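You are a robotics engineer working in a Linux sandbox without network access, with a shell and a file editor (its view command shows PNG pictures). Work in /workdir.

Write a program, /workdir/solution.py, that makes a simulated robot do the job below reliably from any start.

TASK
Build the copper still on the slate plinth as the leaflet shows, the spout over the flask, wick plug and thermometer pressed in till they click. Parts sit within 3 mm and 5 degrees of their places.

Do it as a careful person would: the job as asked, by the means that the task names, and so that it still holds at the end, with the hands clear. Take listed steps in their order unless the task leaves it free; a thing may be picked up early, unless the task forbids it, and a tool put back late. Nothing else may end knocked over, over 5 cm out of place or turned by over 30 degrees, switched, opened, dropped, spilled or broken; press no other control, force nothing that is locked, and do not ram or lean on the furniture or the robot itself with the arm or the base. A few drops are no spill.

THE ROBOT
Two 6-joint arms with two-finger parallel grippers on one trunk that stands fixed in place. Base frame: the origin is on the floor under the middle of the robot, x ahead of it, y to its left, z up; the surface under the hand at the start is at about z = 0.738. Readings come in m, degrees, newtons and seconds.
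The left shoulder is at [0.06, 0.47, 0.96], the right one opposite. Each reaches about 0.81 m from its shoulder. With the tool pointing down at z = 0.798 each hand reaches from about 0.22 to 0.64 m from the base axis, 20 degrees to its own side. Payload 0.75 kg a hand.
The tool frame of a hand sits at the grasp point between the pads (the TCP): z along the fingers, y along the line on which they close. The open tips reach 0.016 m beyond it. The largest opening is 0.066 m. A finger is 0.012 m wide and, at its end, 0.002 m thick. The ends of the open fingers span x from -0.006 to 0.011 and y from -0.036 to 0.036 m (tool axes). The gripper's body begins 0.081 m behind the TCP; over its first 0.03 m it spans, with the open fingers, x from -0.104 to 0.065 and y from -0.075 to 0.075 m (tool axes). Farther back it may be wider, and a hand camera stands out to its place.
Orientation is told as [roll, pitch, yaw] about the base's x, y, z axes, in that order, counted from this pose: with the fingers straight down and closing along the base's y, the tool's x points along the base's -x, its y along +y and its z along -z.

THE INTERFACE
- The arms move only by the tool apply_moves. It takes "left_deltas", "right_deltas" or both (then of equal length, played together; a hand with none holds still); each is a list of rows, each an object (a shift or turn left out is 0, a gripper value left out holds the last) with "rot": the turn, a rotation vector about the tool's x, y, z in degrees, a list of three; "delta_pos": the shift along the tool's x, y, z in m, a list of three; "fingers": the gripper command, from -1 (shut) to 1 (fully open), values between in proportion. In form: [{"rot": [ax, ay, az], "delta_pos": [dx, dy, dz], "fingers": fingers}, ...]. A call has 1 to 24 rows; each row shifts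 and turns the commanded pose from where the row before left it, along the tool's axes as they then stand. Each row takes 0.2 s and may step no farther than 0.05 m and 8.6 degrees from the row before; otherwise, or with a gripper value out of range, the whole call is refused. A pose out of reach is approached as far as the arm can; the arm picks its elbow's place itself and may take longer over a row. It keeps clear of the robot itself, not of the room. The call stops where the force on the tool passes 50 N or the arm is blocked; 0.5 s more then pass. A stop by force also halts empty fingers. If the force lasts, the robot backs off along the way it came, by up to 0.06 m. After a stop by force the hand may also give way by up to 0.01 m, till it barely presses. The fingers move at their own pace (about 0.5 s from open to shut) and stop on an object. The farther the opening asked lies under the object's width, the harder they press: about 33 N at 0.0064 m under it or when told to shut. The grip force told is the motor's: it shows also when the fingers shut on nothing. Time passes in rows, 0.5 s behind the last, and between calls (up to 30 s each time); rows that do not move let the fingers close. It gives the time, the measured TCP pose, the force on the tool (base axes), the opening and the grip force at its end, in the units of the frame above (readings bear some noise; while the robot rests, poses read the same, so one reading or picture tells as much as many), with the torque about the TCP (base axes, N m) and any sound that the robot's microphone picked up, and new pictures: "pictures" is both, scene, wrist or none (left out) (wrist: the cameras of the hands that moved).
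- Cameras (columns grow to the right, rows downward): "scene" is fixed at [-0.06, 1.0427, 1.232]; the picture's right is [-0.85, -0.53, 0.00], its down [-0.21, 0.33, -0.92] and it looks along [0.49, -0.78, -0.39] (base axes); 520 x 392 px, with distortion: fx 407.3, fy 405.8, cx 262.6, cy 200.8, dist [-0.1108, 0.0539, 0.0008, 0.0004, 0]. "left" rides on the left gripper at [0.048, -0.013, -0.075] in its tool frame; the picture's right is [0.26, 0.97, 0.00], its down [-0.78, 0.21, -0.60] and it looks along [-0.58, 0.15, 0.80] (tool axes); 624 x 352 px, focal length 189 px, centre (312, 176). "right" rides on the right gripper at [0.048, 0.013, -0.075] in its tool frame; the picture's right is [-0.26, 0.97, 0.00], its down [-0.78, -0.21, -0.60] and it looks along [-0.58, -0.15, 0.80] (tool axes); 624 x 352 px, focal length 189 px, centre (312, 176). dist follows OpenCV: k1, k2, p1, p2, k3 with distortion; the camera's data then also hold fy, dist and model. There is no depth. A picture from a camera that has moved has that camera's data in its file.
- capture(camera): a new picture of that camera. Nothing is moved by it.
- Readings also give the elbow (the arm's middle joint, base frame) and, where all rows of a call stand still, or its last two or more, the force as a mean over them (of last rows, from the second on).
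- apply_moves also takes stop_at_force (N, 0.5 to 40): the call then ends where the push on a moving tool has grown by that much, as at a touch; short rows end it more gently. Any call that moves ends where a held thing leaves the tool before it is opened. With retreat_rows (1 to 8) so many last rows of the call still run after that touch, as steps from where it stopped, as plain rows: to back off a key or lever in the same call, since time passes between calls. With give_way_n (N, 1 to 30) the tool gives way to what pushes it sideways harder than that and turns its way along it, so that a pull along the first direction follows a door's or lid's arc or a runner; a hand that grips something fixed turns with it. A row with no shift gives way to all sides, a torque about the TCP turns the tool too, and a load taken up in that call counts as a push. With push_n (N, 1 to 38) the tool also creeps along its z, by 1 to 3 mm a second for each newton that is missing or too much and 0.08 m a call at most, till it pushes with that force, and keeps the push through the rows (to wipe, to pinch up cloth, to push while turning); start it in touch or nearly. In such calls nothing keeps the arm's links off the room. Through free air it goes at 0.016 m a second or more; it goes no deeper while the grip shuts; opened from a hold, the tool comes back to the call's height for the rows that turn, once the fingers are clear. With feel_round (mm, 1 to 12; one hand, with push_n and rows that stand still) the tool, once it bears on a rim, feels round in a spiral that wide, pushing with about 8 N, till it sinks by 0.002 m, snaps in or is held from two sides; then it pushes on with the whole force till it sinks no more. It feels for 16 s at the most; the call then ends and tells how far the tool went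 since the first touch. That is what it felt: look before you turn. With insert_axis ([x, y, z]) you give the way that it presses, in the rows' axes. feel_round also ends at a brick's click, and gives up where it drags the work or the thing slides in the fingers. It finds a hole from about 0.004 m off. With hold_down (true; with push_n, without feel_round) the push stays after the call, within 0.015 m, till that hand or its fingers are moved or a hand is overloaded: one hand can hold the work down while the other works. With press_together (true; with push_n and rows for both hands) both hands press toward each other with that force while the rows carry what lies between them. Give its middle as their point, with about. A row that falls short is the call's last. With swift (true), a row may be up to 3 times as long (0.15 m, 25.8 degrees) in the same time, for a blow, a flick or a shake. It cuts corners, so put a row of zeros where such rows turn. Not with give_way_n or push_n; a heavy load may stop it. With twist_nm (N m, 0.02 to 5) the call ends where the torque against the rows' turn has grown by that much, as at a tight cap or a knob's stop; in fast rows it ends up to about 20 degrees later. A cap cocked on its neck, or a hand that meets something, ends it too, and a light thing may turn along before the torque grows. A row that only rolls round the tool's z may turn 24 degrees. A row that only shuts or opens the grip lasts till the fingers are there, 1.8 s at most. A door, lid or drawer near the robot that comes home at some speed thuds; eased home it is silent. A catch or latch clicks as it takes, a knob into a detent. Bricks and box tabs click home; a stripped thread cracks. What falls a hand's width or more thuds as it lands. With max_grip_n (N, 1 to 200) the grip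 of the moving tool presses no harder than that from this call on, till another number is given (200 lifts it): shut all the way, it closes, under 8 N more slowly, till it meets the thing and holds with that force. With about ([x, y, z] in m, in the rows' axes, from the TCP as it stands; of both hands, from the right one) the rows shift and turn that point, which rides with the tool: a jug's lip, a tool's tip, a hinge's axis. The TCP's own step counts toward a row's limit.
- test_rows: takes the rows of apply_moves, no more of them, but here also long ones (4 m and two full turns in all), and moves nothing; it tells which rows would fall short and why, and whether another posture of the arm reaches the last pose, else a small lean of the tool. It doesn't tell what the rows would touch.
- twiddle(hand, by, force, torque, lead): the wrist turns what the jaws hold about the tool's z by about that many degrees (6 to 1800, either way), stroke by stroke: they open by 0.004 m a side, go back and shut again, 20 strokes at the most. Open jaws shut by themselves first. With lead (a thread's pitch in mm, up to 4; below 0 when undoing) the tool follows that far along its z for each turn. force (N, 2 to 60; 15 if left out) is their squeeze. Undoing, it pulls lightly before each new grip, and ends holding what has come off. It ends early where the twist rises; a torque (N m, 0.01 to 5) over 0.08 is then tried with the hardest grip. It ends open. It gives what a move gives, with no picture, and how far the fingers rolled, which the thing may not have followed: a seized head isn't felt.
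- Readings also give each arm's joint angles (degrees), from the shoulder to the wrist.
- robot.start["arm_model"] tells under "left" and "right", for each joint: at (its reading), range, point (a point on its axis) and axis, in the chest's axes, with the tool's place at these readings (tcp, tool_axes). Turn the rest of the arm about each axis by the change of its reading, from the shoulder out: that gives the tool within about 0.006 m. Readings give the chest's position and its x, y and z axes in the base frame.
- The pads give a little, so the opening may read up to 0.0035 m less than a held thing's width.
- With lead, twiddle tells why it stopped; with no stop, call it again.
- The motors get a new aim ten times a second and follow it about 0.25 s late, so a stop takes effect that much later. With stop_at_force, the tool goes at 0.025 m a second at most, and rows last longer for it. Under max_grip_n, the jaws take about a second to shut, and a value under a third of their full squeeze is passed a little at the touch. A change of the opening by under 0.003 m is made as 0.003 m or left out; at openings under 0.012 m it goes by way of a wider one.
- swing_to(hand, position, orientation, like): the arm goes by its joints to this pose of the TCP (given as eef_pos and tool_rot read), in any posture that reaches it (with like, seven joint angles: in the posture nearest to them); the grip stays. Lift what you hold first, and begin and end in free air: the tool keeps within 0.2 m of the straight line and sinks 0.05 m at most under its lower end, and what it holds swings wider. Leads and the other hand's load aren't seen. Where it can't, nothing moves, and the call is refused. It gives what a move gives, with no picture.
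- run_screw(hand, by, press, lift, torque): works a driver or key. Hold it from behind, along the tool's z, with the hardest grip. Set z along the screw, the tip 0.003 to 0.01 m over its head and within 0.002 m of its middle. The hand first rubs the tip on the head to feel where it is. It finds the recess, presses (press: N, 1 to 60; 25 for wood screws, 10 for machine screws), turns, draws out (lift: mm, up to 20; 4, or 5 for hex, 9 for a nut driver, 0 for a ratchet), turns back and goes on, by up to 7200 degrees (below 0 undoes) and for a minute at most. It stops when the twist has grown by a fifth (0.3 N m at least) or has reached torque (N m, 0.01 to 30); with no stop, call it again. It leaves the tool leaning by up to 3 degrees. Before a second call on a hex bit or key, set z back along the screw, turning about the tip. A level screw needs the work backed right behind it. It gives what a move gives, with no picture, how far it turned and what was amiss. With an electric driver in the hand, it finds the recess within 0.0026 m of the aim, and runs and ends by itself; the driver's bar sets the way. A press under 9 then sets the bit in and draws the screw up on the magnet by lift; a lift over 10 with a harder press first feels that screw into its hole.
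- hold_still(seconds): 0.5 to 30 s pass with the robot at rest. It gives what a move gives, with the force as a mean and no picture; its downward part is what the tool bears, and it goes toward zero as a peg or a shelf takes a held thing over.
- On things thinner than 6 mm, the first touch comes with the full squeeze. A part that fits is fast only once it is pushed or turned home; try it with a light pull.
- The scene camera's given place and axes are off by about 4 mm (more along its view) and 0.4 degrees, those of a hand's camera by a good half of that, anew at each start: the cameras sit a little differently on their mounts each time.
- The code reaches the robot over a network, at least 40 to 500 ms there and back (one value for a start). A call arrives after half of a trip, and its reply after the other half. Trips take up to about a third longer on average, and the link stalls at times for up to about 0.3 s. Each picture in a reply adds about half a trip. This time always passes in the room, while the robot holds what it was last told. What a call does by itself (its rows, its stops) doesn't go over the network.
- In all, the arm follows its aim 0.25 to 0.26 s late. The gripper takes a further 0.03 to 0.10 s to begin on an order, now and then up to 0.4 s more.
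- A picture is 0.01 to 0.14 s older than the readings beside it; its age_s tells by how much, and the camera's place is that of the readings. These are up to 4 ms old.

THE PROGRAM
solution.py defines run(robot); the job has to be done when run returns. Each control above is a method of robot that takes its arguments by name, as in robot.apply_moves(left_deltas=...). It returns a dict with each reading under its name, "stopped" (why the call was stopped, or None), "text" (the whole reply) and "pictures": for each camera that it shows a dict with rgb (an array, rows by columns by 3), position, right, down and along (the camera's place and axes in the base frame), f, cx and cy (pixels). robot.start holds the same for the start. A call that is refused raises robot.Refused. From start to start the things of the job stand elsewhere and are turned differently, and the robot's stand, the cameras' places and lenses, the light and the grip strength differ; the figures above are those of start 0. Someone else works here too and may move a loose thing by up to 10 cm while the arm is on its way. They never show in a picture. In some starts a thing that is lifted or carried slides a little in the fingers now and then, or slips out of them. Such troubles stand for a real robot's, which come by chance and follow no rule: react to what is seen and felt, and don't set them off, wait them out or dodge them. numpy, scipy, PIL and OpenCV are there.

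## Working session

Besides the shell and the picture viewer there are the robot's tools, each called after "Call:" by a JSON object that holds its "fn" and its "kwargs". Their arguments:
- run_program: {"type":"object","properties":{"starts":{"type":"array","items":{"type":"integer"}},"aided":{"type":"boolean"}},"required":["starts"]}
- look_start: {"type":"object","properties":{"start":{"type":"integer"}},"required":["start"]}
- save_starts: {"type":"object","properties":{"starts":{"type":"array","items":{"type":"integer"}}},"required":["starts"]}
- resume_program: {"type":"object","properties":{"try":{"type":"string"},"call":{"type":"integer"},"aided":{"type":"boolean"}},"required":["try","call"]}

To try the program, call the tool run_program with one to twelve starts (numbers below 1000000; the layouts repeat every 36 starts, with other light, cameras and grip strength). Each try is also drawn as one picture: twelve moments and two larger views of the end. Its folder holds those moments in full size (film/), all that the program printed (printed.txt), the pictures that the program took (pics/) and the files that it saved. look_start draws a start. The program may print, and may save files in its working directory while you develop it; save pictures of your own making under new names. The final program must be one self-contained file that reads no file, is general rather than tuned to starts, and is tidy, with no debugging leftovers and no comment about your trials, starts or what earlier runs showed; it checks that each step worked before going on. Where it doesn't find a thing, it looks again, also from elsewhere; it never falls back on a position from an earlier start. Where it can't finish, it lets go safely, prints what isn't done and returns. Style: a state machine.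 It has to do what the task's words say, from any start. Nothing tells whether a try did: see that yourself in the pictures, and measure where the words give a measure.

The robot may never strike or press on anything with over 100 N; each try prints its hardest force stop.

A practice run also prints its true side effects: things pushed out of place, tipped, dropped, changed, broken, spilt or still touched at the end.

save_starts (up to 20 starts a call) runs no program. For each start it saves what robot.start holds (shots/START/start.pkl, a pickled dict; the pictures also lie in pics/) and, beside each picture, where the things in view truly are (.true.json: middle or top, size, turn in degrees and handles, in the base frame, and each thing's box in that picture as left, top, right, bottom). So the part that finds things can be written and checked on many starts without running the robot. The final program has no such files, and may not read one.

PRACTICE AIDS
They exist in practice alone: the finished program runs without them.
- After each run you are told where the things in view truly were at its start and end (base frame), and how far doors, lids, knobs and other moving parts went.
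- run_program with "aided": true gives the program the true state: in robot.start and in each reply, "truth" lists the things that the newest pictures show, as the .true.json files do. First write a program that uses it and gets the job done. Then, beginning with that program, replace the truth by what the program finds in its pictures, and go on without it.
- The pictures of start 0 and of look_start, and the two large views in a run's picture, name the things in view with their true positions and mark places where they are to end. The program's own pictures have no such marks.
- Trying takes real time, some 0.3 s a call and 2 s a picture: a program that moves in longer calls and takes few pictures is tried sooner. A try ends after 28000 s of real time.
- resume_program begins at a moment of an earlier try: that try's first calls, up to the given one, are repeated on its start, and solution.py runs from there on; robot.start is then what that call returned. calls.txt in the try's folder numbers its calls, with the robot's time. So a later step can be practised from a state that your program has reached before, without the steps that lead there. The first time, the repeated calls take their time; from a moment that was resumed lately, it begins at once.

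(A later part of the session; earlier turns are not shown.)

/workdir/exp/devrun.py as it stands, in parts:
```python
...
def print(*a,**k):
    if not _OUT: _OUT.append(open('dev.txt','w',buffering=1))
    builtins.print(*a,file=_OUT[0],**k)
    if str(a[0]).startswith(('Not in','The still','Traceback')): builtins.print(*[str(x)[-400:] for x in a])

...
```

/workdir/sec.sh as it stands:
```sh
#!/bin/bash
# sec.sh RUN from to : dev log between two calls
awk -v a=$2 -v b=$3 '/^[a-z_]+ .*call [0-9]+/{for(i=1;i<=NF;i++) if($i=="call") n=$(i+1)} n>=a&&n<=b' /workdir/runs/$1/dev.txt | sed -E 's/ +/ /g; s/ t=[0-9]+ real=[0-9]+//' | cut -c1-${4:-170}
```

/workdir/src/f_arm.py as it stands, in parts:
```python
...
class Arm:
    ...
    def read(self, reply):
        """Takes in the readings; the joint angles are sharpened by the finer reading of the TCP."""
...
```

Call:
{"fn": "resume_program", "kwargs": {"try": "056_start216", "call": 310, "aided": true}}

```text
start 216: the program ran to its end; ended at 689 s after 53 calls; force stops 0; side effects: none; picture: runs/058_start216/film.png
truly, at the start (base frame, m): slate plinth middle [0.447, 0.115, 0.751], turned -83.0 degrees; brass burner middle [0.295, 0.131, 0.752], turned -52.0 degrees; black stove ring middle [0.443, 0.381, 0.767], turned 27.0 degrees; copper boiler middle [0.438, 0.53, 0.778], turned -123.0 degrees; brass sieve middle [0.538, 0.298, 0.755], turned -127.0 degrees; copper column middle [0.307, 0.298, 0.763], turned 91.0 degrees; onion dome middle [0.3, 0.399, 0.77], turned 26.0 degrees; wooden pillar middle [0.319, -0.113, 0.779], turned 178.0 degrees; copper cooler middle [0.266, 0.009, 0.779], turned 108.0 degrees; cooling coil middle [0.357, -0.198, 0.785], turned -99.0 degrees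; receiving flask middle [0.436, -0.308, 0.769], turned 161.0 degrees; swan neck pipe middle [0.63, -0.15, 0.79], turned -77.0 degrees; wick plug middle [0.558, -0.162, 0.755], turned -29.0 degrees; round thermometer middle [0.613, -0.029, 0.751], turned -104.0 degrees; leaflet middle [0.664, 0.532, 0.87], turned -83.0 degrees; knurled spindle middle [0.341, 0.636, 0.788], turned -83.0 degrees
truly, at the end (base frame, m): slate plinth middle [0.446, 0.115, 0.751], turned -83.0 degrees; brass burner middle [0.437, 0.199, 0.772], turned -32.0 degrees; black stove ring middle [0.443, 0.381, 0.767], turned 27.0 degrees; copper boiler middle [0.438, 0.53, 0.778], turned -123.0 degrees; brass sieve middle [0.538, 0.298, 0.755], turned -127.0 degrees; copper column middle [0.307, 0.298, 0.763], turned 91.0 degrees; onion dome middle [0.3, 0.399, 0.77], turned 26.0 degrees; wooden pillar middle [0.451, 0.08, 0.799], turned -161.0 degrees; copper cooler middle [0.266, 0.009, 0.779], turned 108.0 degrees; cooling coil middle [0.357, -0.198, 0.785], turned -99.0 degrees; receiving flask middle [0.458, 0.007, 0.789], turned -170.0 degrees; swan neck pipe middle [0.63, -0.15, 0.79], turned -77.0 degrees; wick plug middle [0.437, 0.199, 0.791], turned -36.0 degrees; round thermometer middle [0.613, -0.029, 0.751], turned -104.0 degrees; pipe holder middle [0.606, -0.156, 0.771], turned -77.0 degrees; leaflet middle [0.664, 0.532, 0.87], turned -83.0 degrees
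Not in place: stove, boiler, sieve, column, dome, cooler, coil, pipe, thermometer
VERDICT stove 181.8 z-19.5 t0 y0; boiler 330.6 z-69.5 t0 y-0; sieve 142.1 z-130.0 t0 y-0; column 162.1 z-139.5 t0 y0; dome 241.4 z-179.5 t0 y0; cooler 200.1 z-94.2 t0 y-169; coil 293.5 z-104.2 t0 y-0; pipe 343.0 z-178.5 t0 y6; thermometer 289.1 z-259.5 t0 y-0;
```

```bash
cd /workdir && ls runs | tail -2; ./sec.sh 058_start216 300 420 220 | grep -v travel | head -70
```

```text
057_start216
058_start216
release wick call 310
check wick call 313
 look 314 l 0.2s burn(0.53,182,8) wick(0.62,90,6) | err vs burn [-0.9 1.1 -1.2] tilt 0.2/[5]
 look 315 r 0.1s burn(0.45,90,2) wick(0.29,49,0) | err vs burn [-0.9 1.1 -1.1] tilt 0.2/[5]
 true seat wick [5] [1.1 0.9 8. ] pl [1.5 1.2 8.5] est [0.8 0.6 7.2]
choose wick call 315
push_home wick call 315
 look 318 l 0.2s burn(0.58,186,6) wick(0.65,101,2) | err vs burn [-0.9 1.1 -0.9] tilt 0.4/[5]
 settle 2x [0.1 0. 1.4] [ 0.3 -0.2 0. ]
 settle 1x [-0.3 0.1 0.7] [0.1 0.2 0.4]
 sink 327 True 0.2,-0.1,1.8(F-1.0) 0.9,-0.3,1.7(o0.26 F0.9) 0.3,-0.1,0.7(o0.37 F4.2) 0.4,-0.1,0.2(o0.56 F4.8)
 push 328 at [ 0.4 -0.1 -0.7] F 9.0 9.7
 push 329 at [ 0.4 -0.3 -1.1] F 11.5 12.0
 push 330 at [ 0.2 -0.2 -2.2] F 14.1 13.7
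 push 331 at [ 0.2 -0.1 -2.6] F 18.0 16.9
 push 332 at [ 0.3 -0. -2.7] F 17.8 17.1
 push 333 at [ 0.2 0.1 -3.1] F 20.0 19.3
 SOUND 334 ['heard: snap']
 push 334 at [-0.7 0.8 -6.9] F 20.4 18.3
 push 335 at [-0.6 0.9 -7. ] F 21.7 20.7
 push 336 at [-0.8 1.1 -7.1] F 22.0 20.7
 push 337 at [-0.6 1.1 -7.2] F 27.7 26.6
check wick call 340
 look 341 l 0.2s burn(0.54,191,26) wick(0.27,88,3) | err vs burn [ 1.1 -0. -0. ] tilt 0.1/[1]
 stray wick [-0.9 0.6 -0.9] 4
 true seat wick [1] [-0.1 -1. 0. ] pl [-0.7 -0.6 0.5] est [0.7 0.5 0.2]
 look 342 l 0.2s burn(0.53,188,16) wick(0.6,108,0) | err vs burn [ 0.4 0.2 -0.8] tilt 3.8/[1]
push_home wick call 342
 look 344 l 0.2s burn(0.57,192,15) wick(0.61,102,2) | err vs burn [ 0.4 0.7 -0.5] tilt 3.3/[1]
 settle 0x [-0.3 0.4 -1.2] [ 0. 0.1 -0. ]
 settle 0x [-0.4 0. -0.6] [0.2 0.1 0. ]
 sink 350 True 1.1,-0.4,3.1(F1.9) 1.4,-0.3,2.5(o0.18 F2.4) 0.7,-0.2,1.2(o0.25 F2.5) 1.0,-0.1,0.9(o0.48 F6.3)
 push 351 at [-0.3 1.2 0.7] F 11.1 12.1
 push 352 at [-0.2 1.1 0.6] F 16.1 18.0
 push 353 at [-0. 1. 0.5] F 16.5 17.6
 push 354 at [0.2 1. 0.5] F 17.7 19.3
 push 355 at [0.6 0.4 0.5] F 20.8 22.2
 push 356 at [0.7 0.3 0.4] F 24.7 25.5
check wick call 359
 look 360 l 0.2s burn(0.56,193,0) wick(0.55,101,1) | err vs burn [ 0.1 0.1 -1.1] tilt 0.1/[0]
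 true seat wick [0] [0. 0. 0.] pl [0.5 1.3 0.5] est [ 0.5 0.4 -1. ]
choose wick call 360
approach stove call 360 left onto=plinth risk=0 cost=2.2 q=[-13. 26. 109. 0. 44. -0.]
Not in place: stove, boiler, sieve, column, dome, cooler, coil, pipe, thermometer
VERDICT stove 181.8 z-19.5 t0 y0; boiler 330.6 z-69.5 t0 y-0; sieve 142.1 z-130.0 t0 y-0; column 162.1 z-139.5 t0 y0; dome 241.4 z-179.5 t0 y0; cooler 200.1 z-94.2 t0 y-169; coil 293.5 z-104.2 t0 y-0; pipe 343.0 z-178.5 
```

```bash
cd /workdir && cat wq.py; python wq.py 40 2>&1 | cut -c1-220 | tail -30
```

```text
import glob,re,sys,pickle,numpy as np,os
for f in sorted(glob.glob('runs/0[3-9]*/dev.txt')):
    run=f.split('/')[1]
    if int(run[:3])<int(sys.argv[1]) or not os.path.exists(f'runs/{run}/ck/ck_0_begin.pkl'): continue
    try: log=pickle.load(open(f'runs/{run}/log.pkl','rb'))
    except Exception: continue
    def truth(n,name):
        for k in range(n-1,-1,-1):
            r=[x for x in log[k] if isinstance(x,dict) and 'truth' in x]
            for t in (r[0]['truth'] or []) if r else []:
                if name in t['name']: return t
    st=name=None; err=None; out=[]
    for l in open(f):
        w=l.split()
        if not w: continue
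        if not l.startswith(' ') and len(w)>2 and w[2]=='call': st,name=w[0],w[1]; continue
        if name!='wick': continue
        if w[0]=='look' and 'err vs' in l: err=np.array([float(x) for x in re.findall(r'\[([^\]]*)\]',l)[0].split()])
        def s(n):
            a,b=truth(n,'wick'),truth(n,'burner'); return f"{(a['centre'][2]-b['centre'][2])*1e3-19.4:.0f}/{a['tilt']:.0f}"
        if w[0]=='sink' and st=='insert':
            p=np.array([float(x) for x in re.findall(r'(-?[\d.]+,-?[\d.]+,-?[\d.]+)\(',l)[-1].split(',')])-err
            out.append(f"e{np.hypot(*p[:2]):.1f} z{p[2]:.1f} {s(int(w[1]))} |")
        if w[0]=='push' and st=='press':
            t=s(int(w[1]))
            if not out or not out[-1].endswith(t): out.append(f"F{float(w[-2]):.0f}:{t}")
        if w[0]=='SOUND' and st=='press': out.append('SNAP')
    if out: print(run[9:],' '.join(out)[:150])
113 e0.8 z6.8 6/1 | F7:6/1 F10:6/0 F12:5/0 F17:4/0 F24:3/1 SNAP F29:1/1
124 e1.6 z4.4 4/2 | F8:3/2 SNAP F9:1/2
127 e0.9 z6.7 6/2 | F9:6/1 F14:6/0 F16:5/1 F17:4/1 F27:2/1
129 e0.4 z6.2 6/1 | F6:5/1 F8:4/1 F9:3/0 SNAP F11:1/1
140 e0.7 z7.0 7/0 | F7:6/0 F12:6/1 F16:5/0 F19:4/0 F23:4/1 F25:4/0 SNAP F27:1/0
136 e0.3 z7.1 7/1 | F9:6/1 F14:5/0 F16:4/1 SNAP F19:1/1
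147 e0.9 z4.4 5/1 | F8:4/1 F8:2/1 SNAP F9:1/1
151 e1.0 z6.2 6/1 | F8:5/1 F9:4/1 F13:2/1 F19:1/1 SNAP F25:1/1
158 e0.1 z5.3 6/2 | F11:4/2 F14:4/3 F16:3/4 F18:3/5
208 e1.8 z7.9 8/1 | F8:7/1 F8:6/3 F11:5/3 F15:4/3 SNAP F15:1/3
209 e0.7 z6.2 7/2 | F13:6/2 F16:6/1 F16:5/0 F20:5/1 F24:4/0 SNAP F27:1/0
211 e1.3 z3.3 4/2 | F6:2/2 SNAP F14:-0/1
212 e0.6 z5.1 5/1 | F6:4/1 F7:2/0 SNAP F8:-0/0
213 e1.6 z6.0 7/2 | F8:6/1 F12:5/1 F14:5/0 F15:4/8 F17:4/9 F19:4/10
214 e0.7 z6.2 6/6 | F8:6/5 F10:5/5 F15:4/5 F15:4/4 F17:2/4
215 e1.4 z6.7 7/1 | F8:6/1 F12:6/2 F16:6/0 F16:5/2 F16:5/3 F18:4/9
216 e1.3 z6.3 7/2 | F6:6/2 F9:6/4 F12:5/7 F10:5/8
217 e0.6 z7.5 7/2 | F6:7/2 F9:6/2 F16:5/2 F22:4/2 F26:3/2
218 e1.3 z5.8 6/0 | F10:4/0 F14:3/0 F11:2/0 F19:1/0
```

```bash
cd /workdir && cat > z.py <<'E'
import glob,re,sys,numpy as np
# first bearing of the wick: estimated offset and force
for f in sorted(glob.glob('runs/0[3-9]*/dev.txt')):
    L=open(f).read().split('\n'); run=f.split('/')[1]
    for i,l in enumerate(L):
        if l.startswith('press wick') and i>3:
            s=[x for x in L[i-3:i] if x.strip().startswith('sink')]
            e=[x for x in L[i-6:i] if 'err vs' in x]
            if s: print(run,s[-1].split()[-2:],re.findall(r'err vs.*',e[-1])[0] if e else '')
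E
python z.py | sed -E 's/ +/ /g' | tail -60
```

```text
030_start104 ['0.4,-1.1,6.3(o0.54', 'F3.5)'] err vs burn [-0.4 -1.1 0.1] tilt 0.9/[1]
030_start80 ['0.7,0.2,6.3(o0.61', 'F5.7)'] err vs burn [-0.2 -0.1 -0.3] tilt 0.2/[2]
030_start88 ['-0.3,0.5,5.2(o0.51', 'F5.5)'] err vs burn [ 0.6 -0.5 -0. ] tilt 0.7/[0]
030_start91 ['-0.5,0.8,5.3(o0.51', 'F4.5)'] err vs burn [ 0.8 2.1 -0.9] tilt 0.4/[0]
030_start93 ['0.0,0.1,6.5(o0.51', 'F4.7)'] err vs burn [-0.4 -1.1 0.9] tilt 0.6/[3]
031_start104 ['-0.8,-0.5,5.6(o0.59', 'F5.8)'] err vs burn [-0.8 0. -0.6] tilt 1.0/[1]
031_start80 ['0.6,0.4,6.2(o0.62', 'F6.6)'] err vs burn [-0.7 0.2 -0.6] tilt 0.2/[2]
031_start81 ['0.3,0.3,6.0(o0.49', 'F7.1)'] err vs burn [-0.2 -0.5 0.7] tilt 0.6/[3]
031_start86 ['0.4,-0.6,5.7(o0.56', 'F7.2)'] err vs burn [-0.6 0.4 0.4] tilt 1.2/[1]
031_start93 ['0.8,0.4,5.5(o0.65', 'F7.2)'] err vs burn [-1.4 -0.8 0.5] tilt 0.3/[2]
036_start87 ['0.2,-0.3,6.7(o0.52', 'F4.8)'] err vs burn [-0.2 -0.7 -0.1] tilt 0.5/[1]
036_start90 ['0.5,0.3,7.1(o0.54', 'F4.8)'] err vs burn [-0.5 0.8 -0. ] tilt 0.6/[0]
036_start92 ['0.0,0.4,6.4(o0.61', 'F6.0)'] err vs burn [ 1. -0.4 0.1] tilt 0.3/[0]
036_start95 ['0.4,0.8,3.9(o0.50', 'F9.9)'] err vs burn [ 1. 0.7 -0.5] tilt 0.2/[1]
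037_start101 ['0.3,-0.6,5.3(o0.51', 'F3.2)'] err vs burn [-0.5 0.3 0. ] tilt 0.5/[0]
037_start96 ['0.2,0.4,5.5(o0.57', 'F5.5)'] err vs burn [ 0.5 -0. -0.6] tilt 0.7/[1]
037_start97 ['0.1,0.1,6.3(o0.61', 'F6.9)'] err vs burn [-0. 0.2 0.4] tilt 0.6/[3]
037_start98 ['1.4,0.2,5.0(o0.57', 'F6.8)'] err vs burn [ 0.2 -0.3 -0.5] tilt 0.3/[1]
037_start99 ['0.3,-0.3,6.9(o0.55', 'F6.8)'] err vs burn [-0.5 -0.2 0.1] tilt 0.8/[1]
039_start102 ['1.5,0.1,5.6(o0.49', 'F6.5)'] err vs burn [ 0.8 -0.7 0.3] tilt 0.5/[2]
039_start106 ['0.4,0.1,6.0(o0.62', 'F7.7)'] err vs burn [-1. 0.5 -0.2] tilt 0.9/[2]
039_start107 ['-0.6,-0.5,6.2(o0.68', 'F5.0)'] err vs burn [-1.1 -0.5 -0.5] tilt 5.1/[6]
039_start126 ['-0.4,0.7,5.3(o0.50', 'F4.7)'] err vs burn [ 0.4 -0.4 -2. ] tilt 0.4/[0]
039_start130 ['0.3,-0.3,6.0(o0.52', 'F5.5)'] err vs burn [-0.1 0.1 -0.3] tilt 0.2/[1]
041_start113 ['-0.2,-0.1,6.5(o0.49', 'F5.8)'] err vs burn [ 0.6 0. -0.3] tilt 0.8/[1]
041_start124 ['-0.5,-0.2,4.5(o0.46', 'F5.7)'] err vs burn [0.7 0.9 0.1] tilt 0.5/[2]
041_start127 ['-0.2,0.6,6.3(o0.60', 'F6.4)'] err vs burn [-0.1 -0.3 -0.4] tilt 0.0/[1]
041_start129 ['-0.7,0.4,5.9(o0.58', 'F4.7)'] err vs burn [-0.3 0.4 -0.3] tilt 0.2/[1]
041_start140 ['1.2,0.6,6.7(o0.46', 'F6.0)'] err vs burn [ 0.5 0.8 -0.3] tilt 0.3/[0]
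046_start136 ['-0.1,0.3,6.0(o0.46', 'F4.9)'] err vs burn [-0.4 0.2 -1.1] tilt 0.6/[1]
046_start147 ['0.0,0.3,4.4(o0.50', 'F5.2)'] err vs burn [-0.4 -0.5 0. ] tilt 1.1/[1]
046_start151 ['0.3,-1.0,6.3(o0.46', 'F4.3)'] err vs burn [-0.6 -0.6 0.1] tilt 0.5/[1]
046_start158 ['0.1,-0.9,5.3(o0.63', 'F8.9)'] err vs burn [ 0.2 -0.8 0. ] tilt 0.3/[1]
046_start208 ['0.5,0.6,7.3(o0.59', 'F5.3)'] err vs burn [-0.4 -1. -0.6] tilt 0.5/[1]
049_start209 ['0.3,0.4,5.9(o0.61', 'F9.0)'] err vs burn [-0.1 -0.2 -0.3] tilt 0.3/[1]
049_start211 ['-0.8,0.5,3.2(o0.54', 'F5.2)'] err vs burn [ 0.3 -0.1 -0.1] tilt 0.3/[0]
049_start212 ['-0.4,0.4,5.1(o0.58', 'F4.0)'] err vs burn [0. 0.9 0. ] tilt 0.7/[1]
049_start213 ['0.3,-0.8,5.9(o0.51', 'F6.2)'] err vs burn [-1.2 -0.4 -0.1] tilt 0.3/[0]
050_start213 ['0.2,-0.1,5.5(o0.48', 'F4.8)'] err vs burn [ 0.4 0.6 -0.1] tilt 0.3/[1]
050_start213 ['0.1,-1.1,7.4(o0.48', 'F3.2)'] err vs burn [-0.4 -0.1 -0.7] tilt 1.0/[0]
056_start214 ['0.0,-0.7,6.4(o0.71', 'F5.8)'] err vs burn [ 0.1 -0. 0.2] tilt 0.9/[1]
056_start215 ['0.5,0.8,6.2(o0.61', 'F6.9)'] err vs burn [ 0.4 -0.6 -0.5] tilt 0.5/[0]
056_start216 ['-1.2,0.4,6.9(o0.49', 'F4.1)'] err vs burn [-0.4 1.4 0.6] tilt 0.8/[2]
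056_start217 ['0.6,-0.6,6.2(o0.52', 'F4.7)'] err vs burn [ 0.1 -1. -1.3] tilt 0.5/[2]
056_start218 ['0.2,-0.9,5.5(o0.58', 'F5.5)'] err vs burn [-0.5 0.2 -0.3] tilt 0.1/[1]
057_start216 ['1.0,-1.4,7.2(o0.49', 'F4.9)'] err vs burn [-2.6 1.7 -0. ] tilt 1.0/[4]
```

```bash
cd /workdir && cat src/g_world.py
```

```text
# ---------------------------------------------------------------- what is known of the room

MOUNT = {hand: pose([0.0478, side * 0.0125, -0.0747], Rotation.from_matrix(np.array(
    [[-side * 0.2558, 0.9667, 0], [-0.7757, -side * 0.2052, -0.5968], [-0.577, -side * 0.1528, 0.8023]]).T).as_matrix())
    for hand, side in (("left", -1), ("right", 1))}
POSTURE_ERROR = np.array([0.15, 0.25, 0.25, 0.3, 0.3, 0.3])
ARM_ERROR = np.r_[1.2, 1.2, 1.2, 3, 3, 3, POSTURE_ERROR, [4 * MM] * 3]
BALL = unit(np.array([(x, y, z) for x in (-1, 0, 1) for y in (-1, 0, 1) for z in (-1, 0, 1) if x or y or z]))


class FingerEdges(Shape):
    """The outline of the open fingers, by which a camera's place on its hand is measured."""

    def __init__(self):
        lines = [(FINGER_TIP[0], FINGER_TIP[1], 0.1, 0.9, 6), (FINGER_TIP[3], FINGER_HEEL[3], 0.03, 0.8, 40),
                 (FINGER_TIP[0], FINGER_HEEL[0], 0.03, 0.7, 40)]
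        points = np.vstack([a + np.linspace(s0, s1, n)[:, None] * (b - a) for a, b, s0, s1, n in lines])
        runs = np.vstack([np.tile(unit(b - a), (n, 1)) for a, b, _, _, n in lines])
        runs = np.vstack([runs, runs * [1, -1, 1]])
        self.creases = np.hstack([np.vstack(both_fingers(points, WIDEST)), runs, runs])
        self.solids = self.back = ()
        self.middle, self.radius = np.zeros(3), 0.0


class Thing:
    """A pose that hangs on a parent (an arm, another thing or nothing), with six entries in the world's covariance."""

    def __init__(self, name, parent, local, index):
        self.name, self.parent, self.local, self.index = name, parent, local, slice(index, index + 6)
        self.shape = SHAPES.get(name)
        self.found = False          # it has been found once
        self.known = False          # its place is known now
        self.moved = False          # a hand has been at it
        self.built = False          # it sits where the leaflet shows it

    @property
    def T(self):
        return self.parent.T @ self.local if self.parent else self.local

    @property
    def body(self):
        return Body(self.name, self.shape, self.T)

    def own_jacobian(self, pivot):
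        T = self.T
        R = T[:3, :3]
        return np.block([[R, np.cross(R.T, pivot - T[:3, 3]).T], [0 * R, R]])

    def jacobian(self, pivot):
        J = self.parent.jacobian(pivot) if self.parent else np.zeros((6, STATES))
        J[:, self.index] = self.own_jacobian(pivot)
        return J

    def correct(self, change):
        self.local = self.local @ pose(change[:3], turn(change[3:]))


def sliding(arm, shift, lean, height, spin):
    """The covariance by which an arm's load may move about the line between the pads, told about the load's middle."""
    carried = np.eye(6)
    carried[:3, 3:] = np.cross(np.eye(3), arm.load.body.middle - apply(arm.T, FINGER_TIP[:2].mean(0))).T
    return carried @ scatter(shift, lean, height, spin, arm.T[:3, 1]) @ carried.T


class World:
    """One Kalman filter over the arms' errors, the cameras' mounts, the table and all things on it."""

    def __init__(self, robot):
        self.robot, self.P = robot, np.zeros((STATES, STATES))
        self.arms = [Arm(robot, "left", 0), Arm(robot, "right", 15)]
        indices = iter(range(30, STATES, 6))
        self.table = Thing("table", None, pose([0.45, 0, 0.74]), next(indices))
        self.P[self.table.index, self.table.index] = scatter(0, 0, height=10)
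        self.things = {name: Thing(name, self.table, np.eye(4), next(indices)) for name in SHAPES}
        for arm in self.arms:
            self.P[arm.index, arm.index] = np.diag(ARM_ERROR) ** 2
            arm.camera = Thing("camera", arm, MOUNT[arm.hand], next(indices))
            self.P[arm.camera.index, arm.camera.index] = scatter(1.4, 0.25, height=3)
        self.ground = None
        self.frames = [*self.arms, *[arm.camera for arm in self.arms], self.table, *self.things.values()]

    @property
    def floor(self):
        return self.table.T[2, 3]

    def other(self, arm):
        return self.arms[arm is self.arms[0]]

    def bodies(self, *without):
        return [t.body for t in self.things.values() if t.known and t not in without]

    # The filter.

    def update(self, H, S, step, after=0.0):
        """Takes in that the quantities H x, of covariance S, were found at step with the covariance after."""
        K = np.linalg.solve(S, H @ self.P).T
        self.P -= K @ (S - after) @ K.T
        self.P = (self.P + self.P.T) / 2
        change = K @ step
        for frame in self.frames:
            frame.correct(change[frame.index])

    def loosen(self, thing, S):
        """The thing may have moved: adds a covariance, told in base axes about its middle."""
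        back = np.linalg.inv(thing.own_jacobian(thing.body.middle))
        self.P[thing.index, thing.index] += back @ S @ back.T

    def drift(self, arm, least=0.0):
        """The part of the arm's errors that goes with its posture changes as it moves."""
        keep = math.exp(-np.sum((arm.q - arm.settled_at) ** 2) / 35 ** 2 - least)
        arm.settled_at, i = arm.q.copy(), slice(arm.index.start + 6, arm.index.start + 12)
        self.P[i] *= keep
        self.P[:, i] *= keep
        self.P[i, i] += np.diag(POSTURE_ERROR ** 2) * (1 - keep ** 2)
        arm.correct(np.r_[np.zeros(6), arm.errors[6:12] * (keep - 1), np.zeros(3)])

    def hang(self, thing, parent):
        """From now on the thing moves with that parent."""
        T = thing.T
        old = thing.jacobian(T[:3, 3]) - parent.jacobian(T[:3, 3])
        A = np.eye(STATES)
        A[thing.index] = np.linalg.solve(thing.own_jacobian(T[:3, 3]), old)
        self.P = A @ self.P @ A.T
        thing.parent, thing.local = parent, inv(parent.T) @ T

    def put(self, thing, T, S, parent=None):
        """Forgets where the thing was: it is at T, within the covariance S, on the parent or the table."""
        thing.parent = parent or self.table
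        thing.local, thing.known, thing.found = inv(thing.parent.T) @ T, True, True
        self.P[thing.index] = self.P[:, thing.index] = 0
        self.loosen(thing, S)

    def tie(self, thing, frame, T, pivot, noise):
        """Takes in that the thing is at T, which moves with the frame, within the noise (about the pivot)."""
        H = thing.jacobian(pivot) - frame.jacobian(pivot)
        carried = T @ inv(thing.T)
        self.update(H, H @ self.P @ H.T + noise, np.r_[apply(carried, pivot) - pivot, rotvec(carried)])

    def doubt(self, thing, frame, pivot):
        """The covariance of a thing's pose as seen from a frame."""
        H = thing.jacobian(pivot) - frame.jacobian(pivot)
        return H @ self.P @ H.T

    # Pictures.

    def shoot(self, arm):
        """A picture from the resting arm, with the readings that go with it."""
        reply = arm.send([{"delta_pos": [0.0, 0.0, 0.0]}], pictures="wrist")
        self.other(arm).read(reply)
        for each in self.arms:
            self.drift(each)
            if each.load and not each.holds():
                each.give_up(f"the {each.load.name} left the tool")
        return reply["pictures"][arm.hand]

    def picture(self, arm):
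        """A new view, with the hands masked out."""
        shot = self.shoot(arm)
        other = self.other(arm)
        balls = [middle + radius * BALL for middle, radius in zip(*other.body_balls(other.angles))]
        view = View(shot, arm.camera.T, arm.fingers() + other.fingers() + balls)
        view.arm, view.q = arm, arm.q
        return view

    @contextmanager
    def recall(self, view):
        """Lets the arm stand, in thought, where it took the view."""
        arm, now = view.arm, view.arm.q
        arm.q = view.q
        self.drift(arm)
        view.camera = arm.camera.T
        yield arm
        view.camera, arm.q = arm.camera.T, now
        self.drift(arm)

    def measure_mount(self, arm):
        """Finds the camera's place on the hand from the open fingers in its picture."""
        view = View(self.shoot(arm), arm.camera.T)
        H = arm.jacobian(arm.T[:3, 3]) - arm.camera.jacobian(arm.T[:3, 3])
        S = H @ self.P @ H.T + scatter(0.2, 0.05)
        match = fit(view, Body("fingers", FingerEdges(), arm.T), S)
        if match and match.support > 0.5:
            self.update(H, S, match.step, match.covariance)
            return True
        return False

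    def match(self, view, thing, slack=None):
        """Fits one thing to the view and takes in the result; slack is a covariance by which it may have moved.

        Gives True if it is there, False if it isn't and None if the view can't tell."""
        arm, body = view.arm, thing.body
        view.camera = arm.camera.T
        others, sight = self.bodies(thing), body.middle - view.camera[:3, 3]
        distance, edges = np.linalg.norm(sight), Edges(view, body, others)
        H = thing.jacobian(body.middle) - arm.camera.jacobian(body.middle)
        S = H @ self.P @ H.T + scatter(0.2 + 1.2 * distance, 0.02 / body.shape.radius,
                                       0.3 + distance * (2 + 0.2 / body.shape.radius), axis=sight / distance)
        match = fit(view, body, S, others, edges)
        if match and slack is not None and match.merit < 0.7:
            moved = fit(view, body, S + slack, others, edges)
            gain = 0.23 if thing.parent in self.arms and match.merit > 0.3 else 0.1
            if moved and moved.merit > max(match.merit + gain, 0.35):
                match, S = moved, S + slack
                self.loosen(thing, slack)
        if match is None or match.merit < 0.27:
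            return False if match and match.count > 50 else None
        self.update(H, S, match.step, match.covariance)
        return True

    def absorb(self, view, slack):
        """Fits all known things to the view; gives what it told of each."""
        shown = [(len(Edges(view, t.body, self.bodies(t), cell=4)), t) for t in self.things.values() if t.known]
        seen = {thing: self.match(view, thing, slack.get(thing))
                for count, thing in sorted(shown, key=lambda pair: -pair[0]) if count >= 12}
        view.camera = view.arm.camera.T
        return seen

    def look(self, arm, slack=None):
        """Takes a picture and fits all known things to it; gives the view and what it told of each."""
        view, slack = self.picture(arm), {self.things["holder"]: scatter(6, 0, 0, 5), **(slack or {})}
        for each in self.arms:
            if each.load:
                self.loosen(each.load, sliding(each, 0.2, 0.08, 0.05, 0.3) * (each is arm))
                slack[each.load] = sliding(each, 2.5, 3, 0.2, 9)
        seen = self.absorb(view, slack)
        if seen.get(arm.load) is False:
            self.find_load(view)
            raise Trouble(f"the {arm.load.name} has swung between the fingers")
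        if self.things["cooler"] in slack:
            find_spout(self, view)
        return view, seen

    def find_load(self, view):
        """Takes in how far the load of the view's arm has swung about the line between the pads, if that shows."""
        arm, load = view.arm, view.arm.load
        S, pivot = sliding(arm, 3, 3, 0.5, 9), apply(arm.T, FINGER_TIP[:2].mean(0) - 0.006 * UP)
        poses = [nudged(load.T, np.r_[0, 0, 0, angle * arm.T[:3, 1]], pivot) for angle in np.radians(np.arange(-120, 121, 15))]
        matches = [match for match in (fit(view, load.body.at(T), S, self.bodies(load)) for T in poses) if match and match.count > 50]
        best = max(matches, key=lambda match: match.merit, default=None)
        if best and best.merit > 0.35:
            self.put(load, best.body.T, best.covariance + scatter(1, 1), arm)

    def review(self, views):
        """Fits all known things to earlier views afresh; gives those that the views speak against."""
        for arm in self.arms:
            self.P[arm.index, arm.index] += np.diag(0.2 * ARM_ERROR) ** 2
        votes = {thing: 0 for thing in self.things.values() if thing.known}
        for thing in votes:
            self.loosen(thing, scatter(2, 0, 0, 1) if thing.parent is self.table else scatter(0.5, 0.2))
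        for view in views:
            with self.recall(view):
                for thing, there in self.absorb(view, {}).items():
                    votes[thing] += {True: 1, False: -1, None: 0}[there]
        return [thing for thing in votes if votes[thing] < 0]

    def stray(self, body, views):
        """The body at a pose nearby that the views bear out clearly better, if there is one."""
        others = self.bodies(self.things[body.name])

        def merit(candidate):
            return sum(m.merit for m in (fit(view, candidate, scatter(0.7, 0.5), others) for view in views) if m)

        matches = [fit(view, body.at(shifted(body.T, rise * UP)), scatter(4, 6), others) for view in views for rise in (0, 0.01)]
        best = max((match.body for match in matches if match), key=merit, default=body)
        return best if merit(best) > merit(body) + 0.09 * len(views) else None

    # Taking and leaving things.

    def take(self, arm, thing):
        """The fingers have shut on the thing: it rides along with them."""
        self.drift(arm, 0.03)
        self.hang(thing, arm)
        arm.load, arm.held, thing.built = thing, arm.opening, False
        self.loosen(thing, sliding(arm, 0.4, 1.5, 2.0, 1.0))

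    def square(self, arm, pad):
        """Takes in that the axis of the load runs square between the pads, at that point (in the tool frame)."""
        T, across, pad = arm.load.T, arm.T[:3, 1], apply(arm.T, pad)
        axis = T[:3, 2]
        point = T[:3, 3] + axis * ((pad - T[:3, 3]) @ axis)
        squared = turn_between(axis, axis - across * (axis @ across))
        T = nudged(T, np.r_[across * ((pad - point) @ across), rotvec(squared)], point)
        noise = scatter(100, 0, 0.3, axis=across) + scatter(0, 100, 0, 0.5, axis=unit(np.cross(across, axis)))
        self.tie(arm.load, arm, T, point, noise)

    def leave(self, arm, parent):
        """The fingers have opened: the load stays on the parent."""
        self.drift(arm, 0.03)
        self.hang(arm.load, parent)
        arm.load = None

    def lay(self, thing):
        """Takes in that the thing rests on the table."""
        T, middle = thing.T, thing.body.middle
        if upright(T):
            T = nudged(T, np.r_[0, 0, 0, rotvec(turn_between(T[:3, 2], UP))], middle)
        T = shifted(T, (self.floor - thing.body.at(T).bottom) * UP)
        self.tie(thing, self.table, T, middle, scatter(100, 0.2 if upright(T) else 100, 0.3, 100))
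```

```bash
cd /workdir && cat src/i_find.py
```

```text
# ---------------------------------------------------------------- finding things

# How far each colour in a picture (columns) speaks for each colour of a thing (rows).
AKIN = np.array([[1, 0.3, 0, 0, 0.4, -0.3], [0, 1, 0, 0, 0.5, -0.3], [0, 0, 1, 0, 0, 0],
                 [0, 0, 0, 1, 0, 0], [0, -0.3, 0, 0.6, 0.6, -0.3]], np.float32)
CELL, CORNER, CELLS = np.array([0.004, 0.004, 0.007]), np.array([0.12, -0.7]), (200, 350, 17)


def disc(count):
    """Points of a grid, so many across, that fill the unit circle."""
    points = np.stack(np.meshgrid(*[np.linspace(-1, 1, count)] * 2), -1).reshape(-1, 2)
    return points[np.linalg.norm(points, axis=1) <= 1]


def distance_to(cells):
    return distance_transform_edt(~cells) * CELL[0] if cells.any() else np.ones(cells.shape)


def hull_of(corners):
    """The cells of the table's map within the convex hull of the given ones."""
    outline = cv2.convexHull(np.round(corners[:, 1::-1]).astype(np.int32))
    return cv2.fillConvexPoly(np.zeros(CELLS[:2], np.uint8), outline, 1) > 0


def patches(cells):
    """The label of each cell's patch, and the extents and the area of each patch (m)."""
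    _, labels, stats, _ = cv2.connectedComponentsWithStats(cells.astype(np.uint8))
    return labels, stats[:, 2:] * CELL[0] ** np.array([1, 1, 2])


def tints(view):
    """Redness, blueness and lightness of each pixel."""
    r, g, b = cv2.split(np.log(cv2.GaussianBlur(view.rgb.astype(np.float32), (0, 0), 0.7) + 8))
    return cv2.merge([r - g, b - g, (r + g + b) / 3])


def table_tints(view, floor):
    uv, seen = view.project(np.stack(np.meshgrid(np.arange(0.3, 0.66, 0.015), np.arange(-0.5, 0.5, 0.015), [floor]), -1))
    return view.look_up(tints(view), uv[seen])


def table_hue(views, floor):
    """The commonest redness and blueness where one camera's views show the table."""
    hues = np.vstack([table_tints(view, floor) for view in views])[:, :2]
    alike = cdist(hues[::8], hues) < 0.04
    return np.median(hues[alike[alike.sum(1).argmax()]], axis=0)


def judge_colours(view, floor):
    """Gives the view maps of how well its pixels suit each colour, judged against the table's."""
    table = table_tints(view, floor)
    lights = table[np.linalg.norm(table[:, :2] - view.arm.hue, axis=1) < 0.06, 2]
    tint = tints(view)
    red, blue, light = cv2.split(tint - np.r_[view.arm.hue, np.median(lights if len(lights) > 20 else tint[view.clear > 3, 2])])
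    grey = ramp(red, 0.36, 0.26) * ramp(blue, 0.035, 0.1)
    suits = {BROWN: ramp(red, 0.15, 0.3) * (0.4 + 0.6 * ramp(blue + red, -0.25, 0.05)),
             BRASS: ramp(red, 0.08, 0.16) * ramp(blue + 0.8 * red, 0.25, -0.1),
             BLACK: ramp(red, 0.4, 0.3) * ramp(light - 2 * blue, -0.4, -0.7),
             GREY: grey * ramp(light, -0.5, -0.25), WHITE: grey * ramp(light, 0.1, 0.45),
             TABLE: ramp(np.hypot(red, blue), 0.12, 0.07) * ramp(light, -1.0, -0.7) * (1 - grey ** 2)}
    view.colours = np.dstack([suits[colour] for colour in sorted(suits)]).astype(np.float16)


@lru_cache
def resting_poses(name):
    """The poses in which a thing stays put on a level top, with its weight over the origin; upright first."""
    shape, keyed = SHAPES[name], name in KEYED
    points = np.vstack([shape.points, shape.creases[:, :3]])
    if keyed:
        z, a = np.linspace(-1, 1, 2000), np.arange(2000) * 2.39996
    else:
        z, a = -np.cos(np.radians(np.arange(181))), np.zeros(181)
    downs = np.c_[np.sqrt(1 - z * z) * np.cos(a), np.sqrt(1 - z * z) * np.sin(a), z]
    lowest = np.array([(points @ down).max() for down in downs])
    height = lowest - downs @ shape.weight
    stable = height <= [height[downs @ down > (0.93 if keyed else 0.995)].min() for down in downs]
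    poses = [pose(lowest[k] * UP, turn_between(downs[k], -UP)) for k in np.flatnonzero(stable | (z == -1))]
    return [shifted(T, -apply(T, shape.weight) * [1, 1, 0]) for T in poses]


def spins_of(name, rest):
    """The turns about the upright in which a resting thing looks different."""
    return np.arange(0, 360, 8 if name in KEYED else 18 if abs(rest[2, 2]) < 0.98 else 360)


def onto_ground(world, spots):
    """Sets the spots on the table, or on the plinth or the holder's board where they lie over those."""
    spots[:, 2] = world.floor
    for tray in (world.things["plinth"], world.things["holder"]):
        if tray.known:
            top = tray.shape.solids[0].high
            spots[(np.abs(apply(inv(tray.T), spots)) < top + 0.002)[:, :2].all(1), 2] += top[2]
    return spots


def nearest(views, body):
    """The views that show a body best."""
    points = apply(body.T, body.shape.points[::20])
    return sorted(views, key=lambda view: np.linalg.norm(view.camera[:3, 3] - body.middle) -
                  0.5 * view.project(points)[1].mean())[:4]


def support(body, views, others):
    """How well the views bear out the edges of a body."""
    matches = [m for m in (fit(view, body, scatter(1.5, 0.7), others) for view in views) if m]
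    weights = np.sqrt([m.count for m in matches])
    return weights @ [m.merit for m in matches] / (weights.sum() + 3)


def slide(body, views, others):
    """Slides and spins a body a little, till its edges lie on those of the views."""
    shown = [(view, edges) for view in views for edges in [Edges(view, body, others, cell=1.8)] if len(edges) >= 15]
    step, pivot, spins = np.zeros(6), apply(body.T, body.shape.weight), len(spins_of(body.name, body.T))
    shift = 0.004 + 0.13 * body.shape.radius
    for reach, blur in ((1.0, 2 + (shift > 0.012)), (0.3, 1.2)) if shown else ():
        steps = step + RANDOM.uniform(-reach, reach, (int(shift * 3e4), 6)) * [shift, shift, 0, 0, 0, (spins > 1) * 5 / spins]
        step = steps[np.argmax(sum(scan(view, edges, steps, pivot, blur) for view, edges in shown))]
    return body.at(nudged(body.T, step, pivot))


def cover(body, views, others):
    """Slides a body to where it covers most pixels of its own colours and fewest of others; small patches count more.

    Gives that balance, as a share of its bounding disc, and the body."""
    shape, scores = body.shape, []
    colours, share = np.array([solid.colour for solid in shape.solids]), np.bincount(shape.colour) / len(shape.colour)
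    shifts = disc(9) @ np.eye(2, 3) * (0.004 + 0.05 * shape.radius)
    for view in views:
        eye = view.camera[:3, 3]
        rays = unit(body.middle - eye + shape.radius * disc(41) @ turn_between(UP, body.middle - eye)[:, :2].T)
        depths = shape.depths(apply(inv(body.T), eye), rays @ body.T[:3, :3])
        on = np.isfinite(depths.min(0))
        colour, points = colours[depths.argmin(0)[on]], eye + rays[on] * depths.min(0)[on, None]
        uv, seen = view.project(points + shifts[:, None])
        votes = np.minimum((view.look_up(view.colours, uv) * AKIN[colour]).sum(-1), 1) - 0.4
        scores.append((votes * seen) @ (~hidden(eye, points, others) / share[colour] ** 0.45) / len(rays))
    return np.max(scores, 1).mean() - 0.7 * np.mean(scores), body.at(shifted(body.T, shifts[np.sum(scores, 0).argmax()]))


def orient(world, body, rests, views):
    """Of all ways in which a thing may rest at the body's place the one that the views bear out best, and how well."""
    others = world.bodies(world.things[body.name])
    spot = onto_ground(world, apply(body.T, [body.shape.weight]))[0]
    ways = [sorted((cover(body.at(pose(spot, R) @ rest), views, others) for R in rot(2, spins_of(body.name, rest))),
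                   key=lambda way: -way[0]) for rest in rests]
    ways = [spun[0] for spun in ways] + sorted((way for spun in ways for way in spun[1:]), key=lambda way: -way[0])[:4]
    ways = [(score, slide(way, views, others)) for score, way in ways]
    ways = [(score, way, support(way, views, others)) for score, way in ways]
    return max(ways, key=lambda way: way[0] * (5.5 if body.name == "wick" else 1.0) + way[2])[1:]


def find_spout(world, view):
    """Spins the cooler about its axis to where a view from above shows its spout; False if it shows none."""
    cooler, spins = world.things["cooler"], np.r_[-180:-21:3, -21:21, 21:180:3]
    if angle_between(view.camera[:3, 3] - cooler.T[:3, 3], cooler.T[:3, 2]) > 50:
        return False
    judge_colours(view, world.floor)
    scores = -0.05 * abs(spins) + (spins == 0)
    for k, R in enumerate(rot(2, spins)):
        body = cooler.body.at(cooler.T @ pose(rotation=R))
        edges = Edges(view, replace(body, shape=SPOUT), world.bodies(cooler) + [body])
        brass = view.look_up(view.colours[..., BRASS], view.project(edges.points - 2 * MM * edges.across)[0])
        scores[k] += np.sum(edges.support(view) * (0.3 + 0.7 * brass) - 0.15)
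    if scores.max() < 5:
        return False
    cooler.correct(np.r_[np.zeros(5), math.radians(spins[scores.argmax()])])
    return True


@dataclass
class Find:
    """A place where a thing may be."""
    contrast: float
    body: Body
    support: float

    @property
    def merit(self):
        return self.support * math.sqrt(self.contrast)


class Finder:
    """Looks for things all over the table, in a grid of the colours that several views give the room over it."""

    def __init__(self, world, views):
        self.world, self.views, self.origin = world, views, np.r_[CORNER, world.floor]
        total, self.empty = np.zeros(CELLS + (TABLE + 2,), np.float32), np.zeros(CELLS, bool)
        for view in views:
            uv = np.stack(np.meshgrid(*map(np.arange, view.size)), -1)
            weight = np.minimum(view.rays(uv.reshape(-1, 2))[:, 2], 0).reshape(uv.shape[:2]) ** 2 * (view.clear > 3)
            layers = (np.dstack([view.colours, np.ones_like(weight)]) * weight[..., None]).astype(np.float32)
            lens = np.array([[view.f, 0, view.centre[0]], [0, view.f, view.centre[1]], [0, 0, 1]]) @ inv(view.camera)[:3]
            for level in range(CELLS[2]):
                plane = np.c_[[0, CELL[1], 0, 0], [CELL[0], 0, 0, 0], np.r_[self.origin + level * CELL * UP, 1]]
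                shown = cv2.warpPerspective(layers, lens @ plane, CELLS[1::-1], flags=cv2.INTER_LINEAR | cv2.WARP_INVERSE_MAP)
                total[:, :, level] += shown
                self.empty[:, :, level] |= shown[..., TABLE] > np.maximum(0.7 * shown[..., -1], 0.12)
        total /= total[..., -1:] + 0.1
        total *= 1 - total[..., TABLE, None]
        self.colours = total
        self.bare = cv2.medianBlur(self.empty[..., 0].astype(np.uint8), 3) > 0
        labels, sizes = patches(self.bare)
        self.top = hull_of(np.vstack([np.argwhere(labels == 1 + sizes[1:, 2].argmax()), CELLS[:2]]))

    def colours_at(self, points, colours):
        cells = np.clip(np.round((points - self.origin) / CELL).astype(np.int32), 0, np.array(CELLS) - 1)
        return self.colours[cells[..., 0], cells[..., 1], cells[..., 2], colours]

    def covered(self, margin):
        """The cells of the table within the margin of a known thing."""
        hulls = [hull_of((apply(body.T, body.shape.points) - self.origin) / CELL) for body in self.world.bodies()]
        return distance_to(np.any(hulls + [self.bare & False], axis=0)) <= margin

    def spots(self, thing):
        """Places that have some of the thing's main colour, and how well what is round them suits it."""
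        colour, size, plinth = np.bincount(thing.shape.colour).argmax(), thing.shape.radius, self.world.things["plinth"]
        main, covered = self.colours[:, :, :5, colour].max(2), self.covered(0.008)
        wide = distance_to(distance_to(self.bare | covered) > size + 0.02) < size + 0.012
        likely = (cv2.GaussianBlur(main, (0, 0), 0.4 * size / CELL[0]) > 0.04) & ~wide & (distance_to(self.top) < 0.03)
        odds = np.ones(CELLS[:2])
        if size < 0.02:
            labels, sizes = patches(self.top & ~self.bare & ~covered)
            odds[distance_to((labels > 0) & (sizes[labels, :2].max(-1) > 3 * size + 0.04)) < 0.008] = 0.45
        if colour == GREY and size < 0.05:
            odds -= 0.8 * ramp(cv2.GaussianBlur(main * ~covered, (0, 0), 0.05 / CELL[0]), 0.12, 0.35)
        stride = 1 + (size > 0.03) + (size > 0.1)
        cells = stride * np.argwhere(likely[::stride, ::stride, None])
        spots, odds = onto_ground(self.world, self.origin + cells * CELL), odds[cells[:, 0], cells[:, 1]]
        if plinth.known:
            odds[plinth.shape.distance(apply(inv(plinth.T), spots), -1.0) < 0.005] *= 0.25 if colour == GREY else 0.6
            to_any, to_last = (cdist(spots[:, :2], [body.middle[:2] for body in bodies]).min(1)
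                               for bodies in (self.world.bodies() + [thing.body] * thing.found, [thing.body]))
            odds *= (1 - 0.55 * ramp(to_any, 0.16, 0.26)) * (1 - 0.3 * thing.found * ramp(to_last, 0.13, 0.2))
        return spots, odds * ramp(spots[:, 0] - PLATFORM[1, 0], 0.005, 0.02)

    def guesses(self, thing, rest, count):
        """Poses like rest at which the thing's colours are on it but not round it, with that contrast."""
        shape, (spots, odds), spins = thing.shape, self.spots(thing), spins_of(thing.name, rest)
        inner, outer = (apply(rest, shape.points + off * shape.normals) for off in (-1.5 * MM, 7 * MM + 0.08 * shape.radius))
        weight = (outer[:, 2] > 0) & (((shape.points - shape.middle) * shape.normals).sum(1) > 0)
        weight = weight / (np.bincount(shape.colour, weight)[shape.colour] + 1) ** 0.7
        k = np.searchsorted(np.cumsum(weight), (np.arange(64) + RANDOM.random(64)) / 64 * weight.sum())
        score = np.stack([(self.colours_at(spots[:, None] + inner[k] @ R.T, shape.colour[k]) -
                           self.colours_at(spots[:, None] + outer[k] @ R.T, shape.colour[k])).mean(1)
                          for R in rot(2, spins)], 1) * odds[:, None]
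        while count and score.max(initial=0) > 0.03:
            i, j = np.unravel_index(np.argmax(score), score.shape)
            contrast, body = score[i, j], thing.body.at(pose(spots[i], rot(2, spins[j])) @ rest)
            score[np.linalg.norm(spots - spots[i], axis=1) < max(0.02, 0.5 * shape.radius)] = 0
            if not any(overlap(body, other) for other in self.world.bodies(thing)):
                count -= 1
                yield contrast, body

    def finds(self, thing, rests, count):
        """Of so many guesses for each way to rest, the places where the thing may be, the likeliest first."""
        others, finds = self.world.bodies(thing), []
        for rest in rests:
            for contrast, guess in self.guesses(thing, rest, count):
                views = nearest(self.views, guess)
                body = slide(guess, views, others)
                finds.append(Find(contrast, body, support(body, views, others)))
        finds.sort(key=lambda find: -find.merit)
        finds = [find for i, find in enumerate(finds)
                 if all(np.linalg.norm(find.body.middle - better.body.middle) > 0.02 for better in finds[:i])][:3]
        if thing.name in KEYED:
            for find in finds:
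                find.body, find.support = orient(self.world, find.body, rests, nearest(self.views, find.body))
        return sorted(finds, key=lambda find: -find.merit)


def overlap(body, other):
    if other.name not in ("plinth", "holder", "pipe") and np.linalg.norm(other.middle - body.middle) < 0.025:
        return True
    return np.mean(other.shape.distance(apply(inv(other.T) @ body.T, body.shape.points[::5]), 3 * MM) < MM) > 0.3


def anchor(world, views):
    """Finds the plinth in the views of an arm whose errors are not known yet, and ties the arm to it."""
    plinth = world.things["plinth"]
    guesses = [plinth.body] if plinth.known else [
        guess.at(guess.T @ at(along, rotation=R)) for _, guess in Finder(world, views).guesses(plinth, np.eye(4), 2)
        for along, R in product((-40, 0, 40), rot(2, [0, 180]))]
    tries = [[] for _ in guesses]
    for view in views:
        with world.recall(view) as arm:
            for guess, fits in zip(guesses, tries):
                if view.project(apply(guess.T, guess.shape.points[::20]))[1].mean() > 0.45:
                    match = fit(view, guess, world.doubt(plinth, arm.camera, guess.middle) + scatter(12, 0.2, 1, 4))
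                    fits += [(match.merit * min(match.count / 300, 1) ** 0.5, view, guess, match)] if match else []
    fits = max(tries, key=lambda fits: sum(sorted(max(each[0] - 0.38, 0) for each in fits)[-3:]))
    merit, best, guess, match = max(fits, key=lambda each: each[0], default=(0, None, None, None))
    if merit < 0.38:
        return False
    if not plinth.known:
        world.put(plinth, guess.T, scatter(40, 0.02, 0.1, 20))
    with world.recall(best) as arm:
        world.tie(plinth, arm.camera, match.body.T, guess.middle, match.covariance + scatter(3, 1))
    world.review(sorted(views, key=lambda view: np.linalg.norm(view.q - best.q)))
    return True


class Ground:
    """Where the table is open, and how far any point is from the clutter that stands on the rest of it."""

    def __init__(self, finder):
        clear = (finder.bare | finder.covered(0.025)) & finder.top
        self.origin, self.room = finder.origin, distance_to(~clear)
        labels, sizes = patches(cv2.morphologyEx((finder.top & ~clear).astype(np.uint8), cv2.MORPH_OPEN, np.ones((4, 4), np.uint8)))
        clutter = (labels > 0) & (sizes[labels, 2] > 0.002)
        tall = distance_to(distance_to(finder.empty[..., -1] | ~clutter) > 0.04) < 0.06
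        rows = np.arange(CELLS[0])[:, None]
        depth = (rows - np.maximum.accumulate(rows * ~clutter)) * CELL[0]
        self.height = clutter * np.minimum(0.03 + 1.8 * depth, np.where(tall, 0.28, 0.105))
        self.height[:, -2:] = 0.2
        self.gaps = distance_transform_edt(self.height[::2, ::2, None] <= np.arange(48) * 2 * CELL[0]) * 2 * CELL[0]

    def room_at(self, points):
        """How far the open table reaches round each point."""
        return self.room[tuple(np.clip(np.round((points - self.origin) / CELL), 0, np.array(CELLS) - 1).astype(int).T[:2])]

    def distance(self, points):
        cells = np.round((points - self.origin) / (2 * CELL[0]))
        return self.gaps[tuple(np.clip(cells, 0, np.array(self.gaps.shape) - 1).astype(int).T)] - CELL[0]
```

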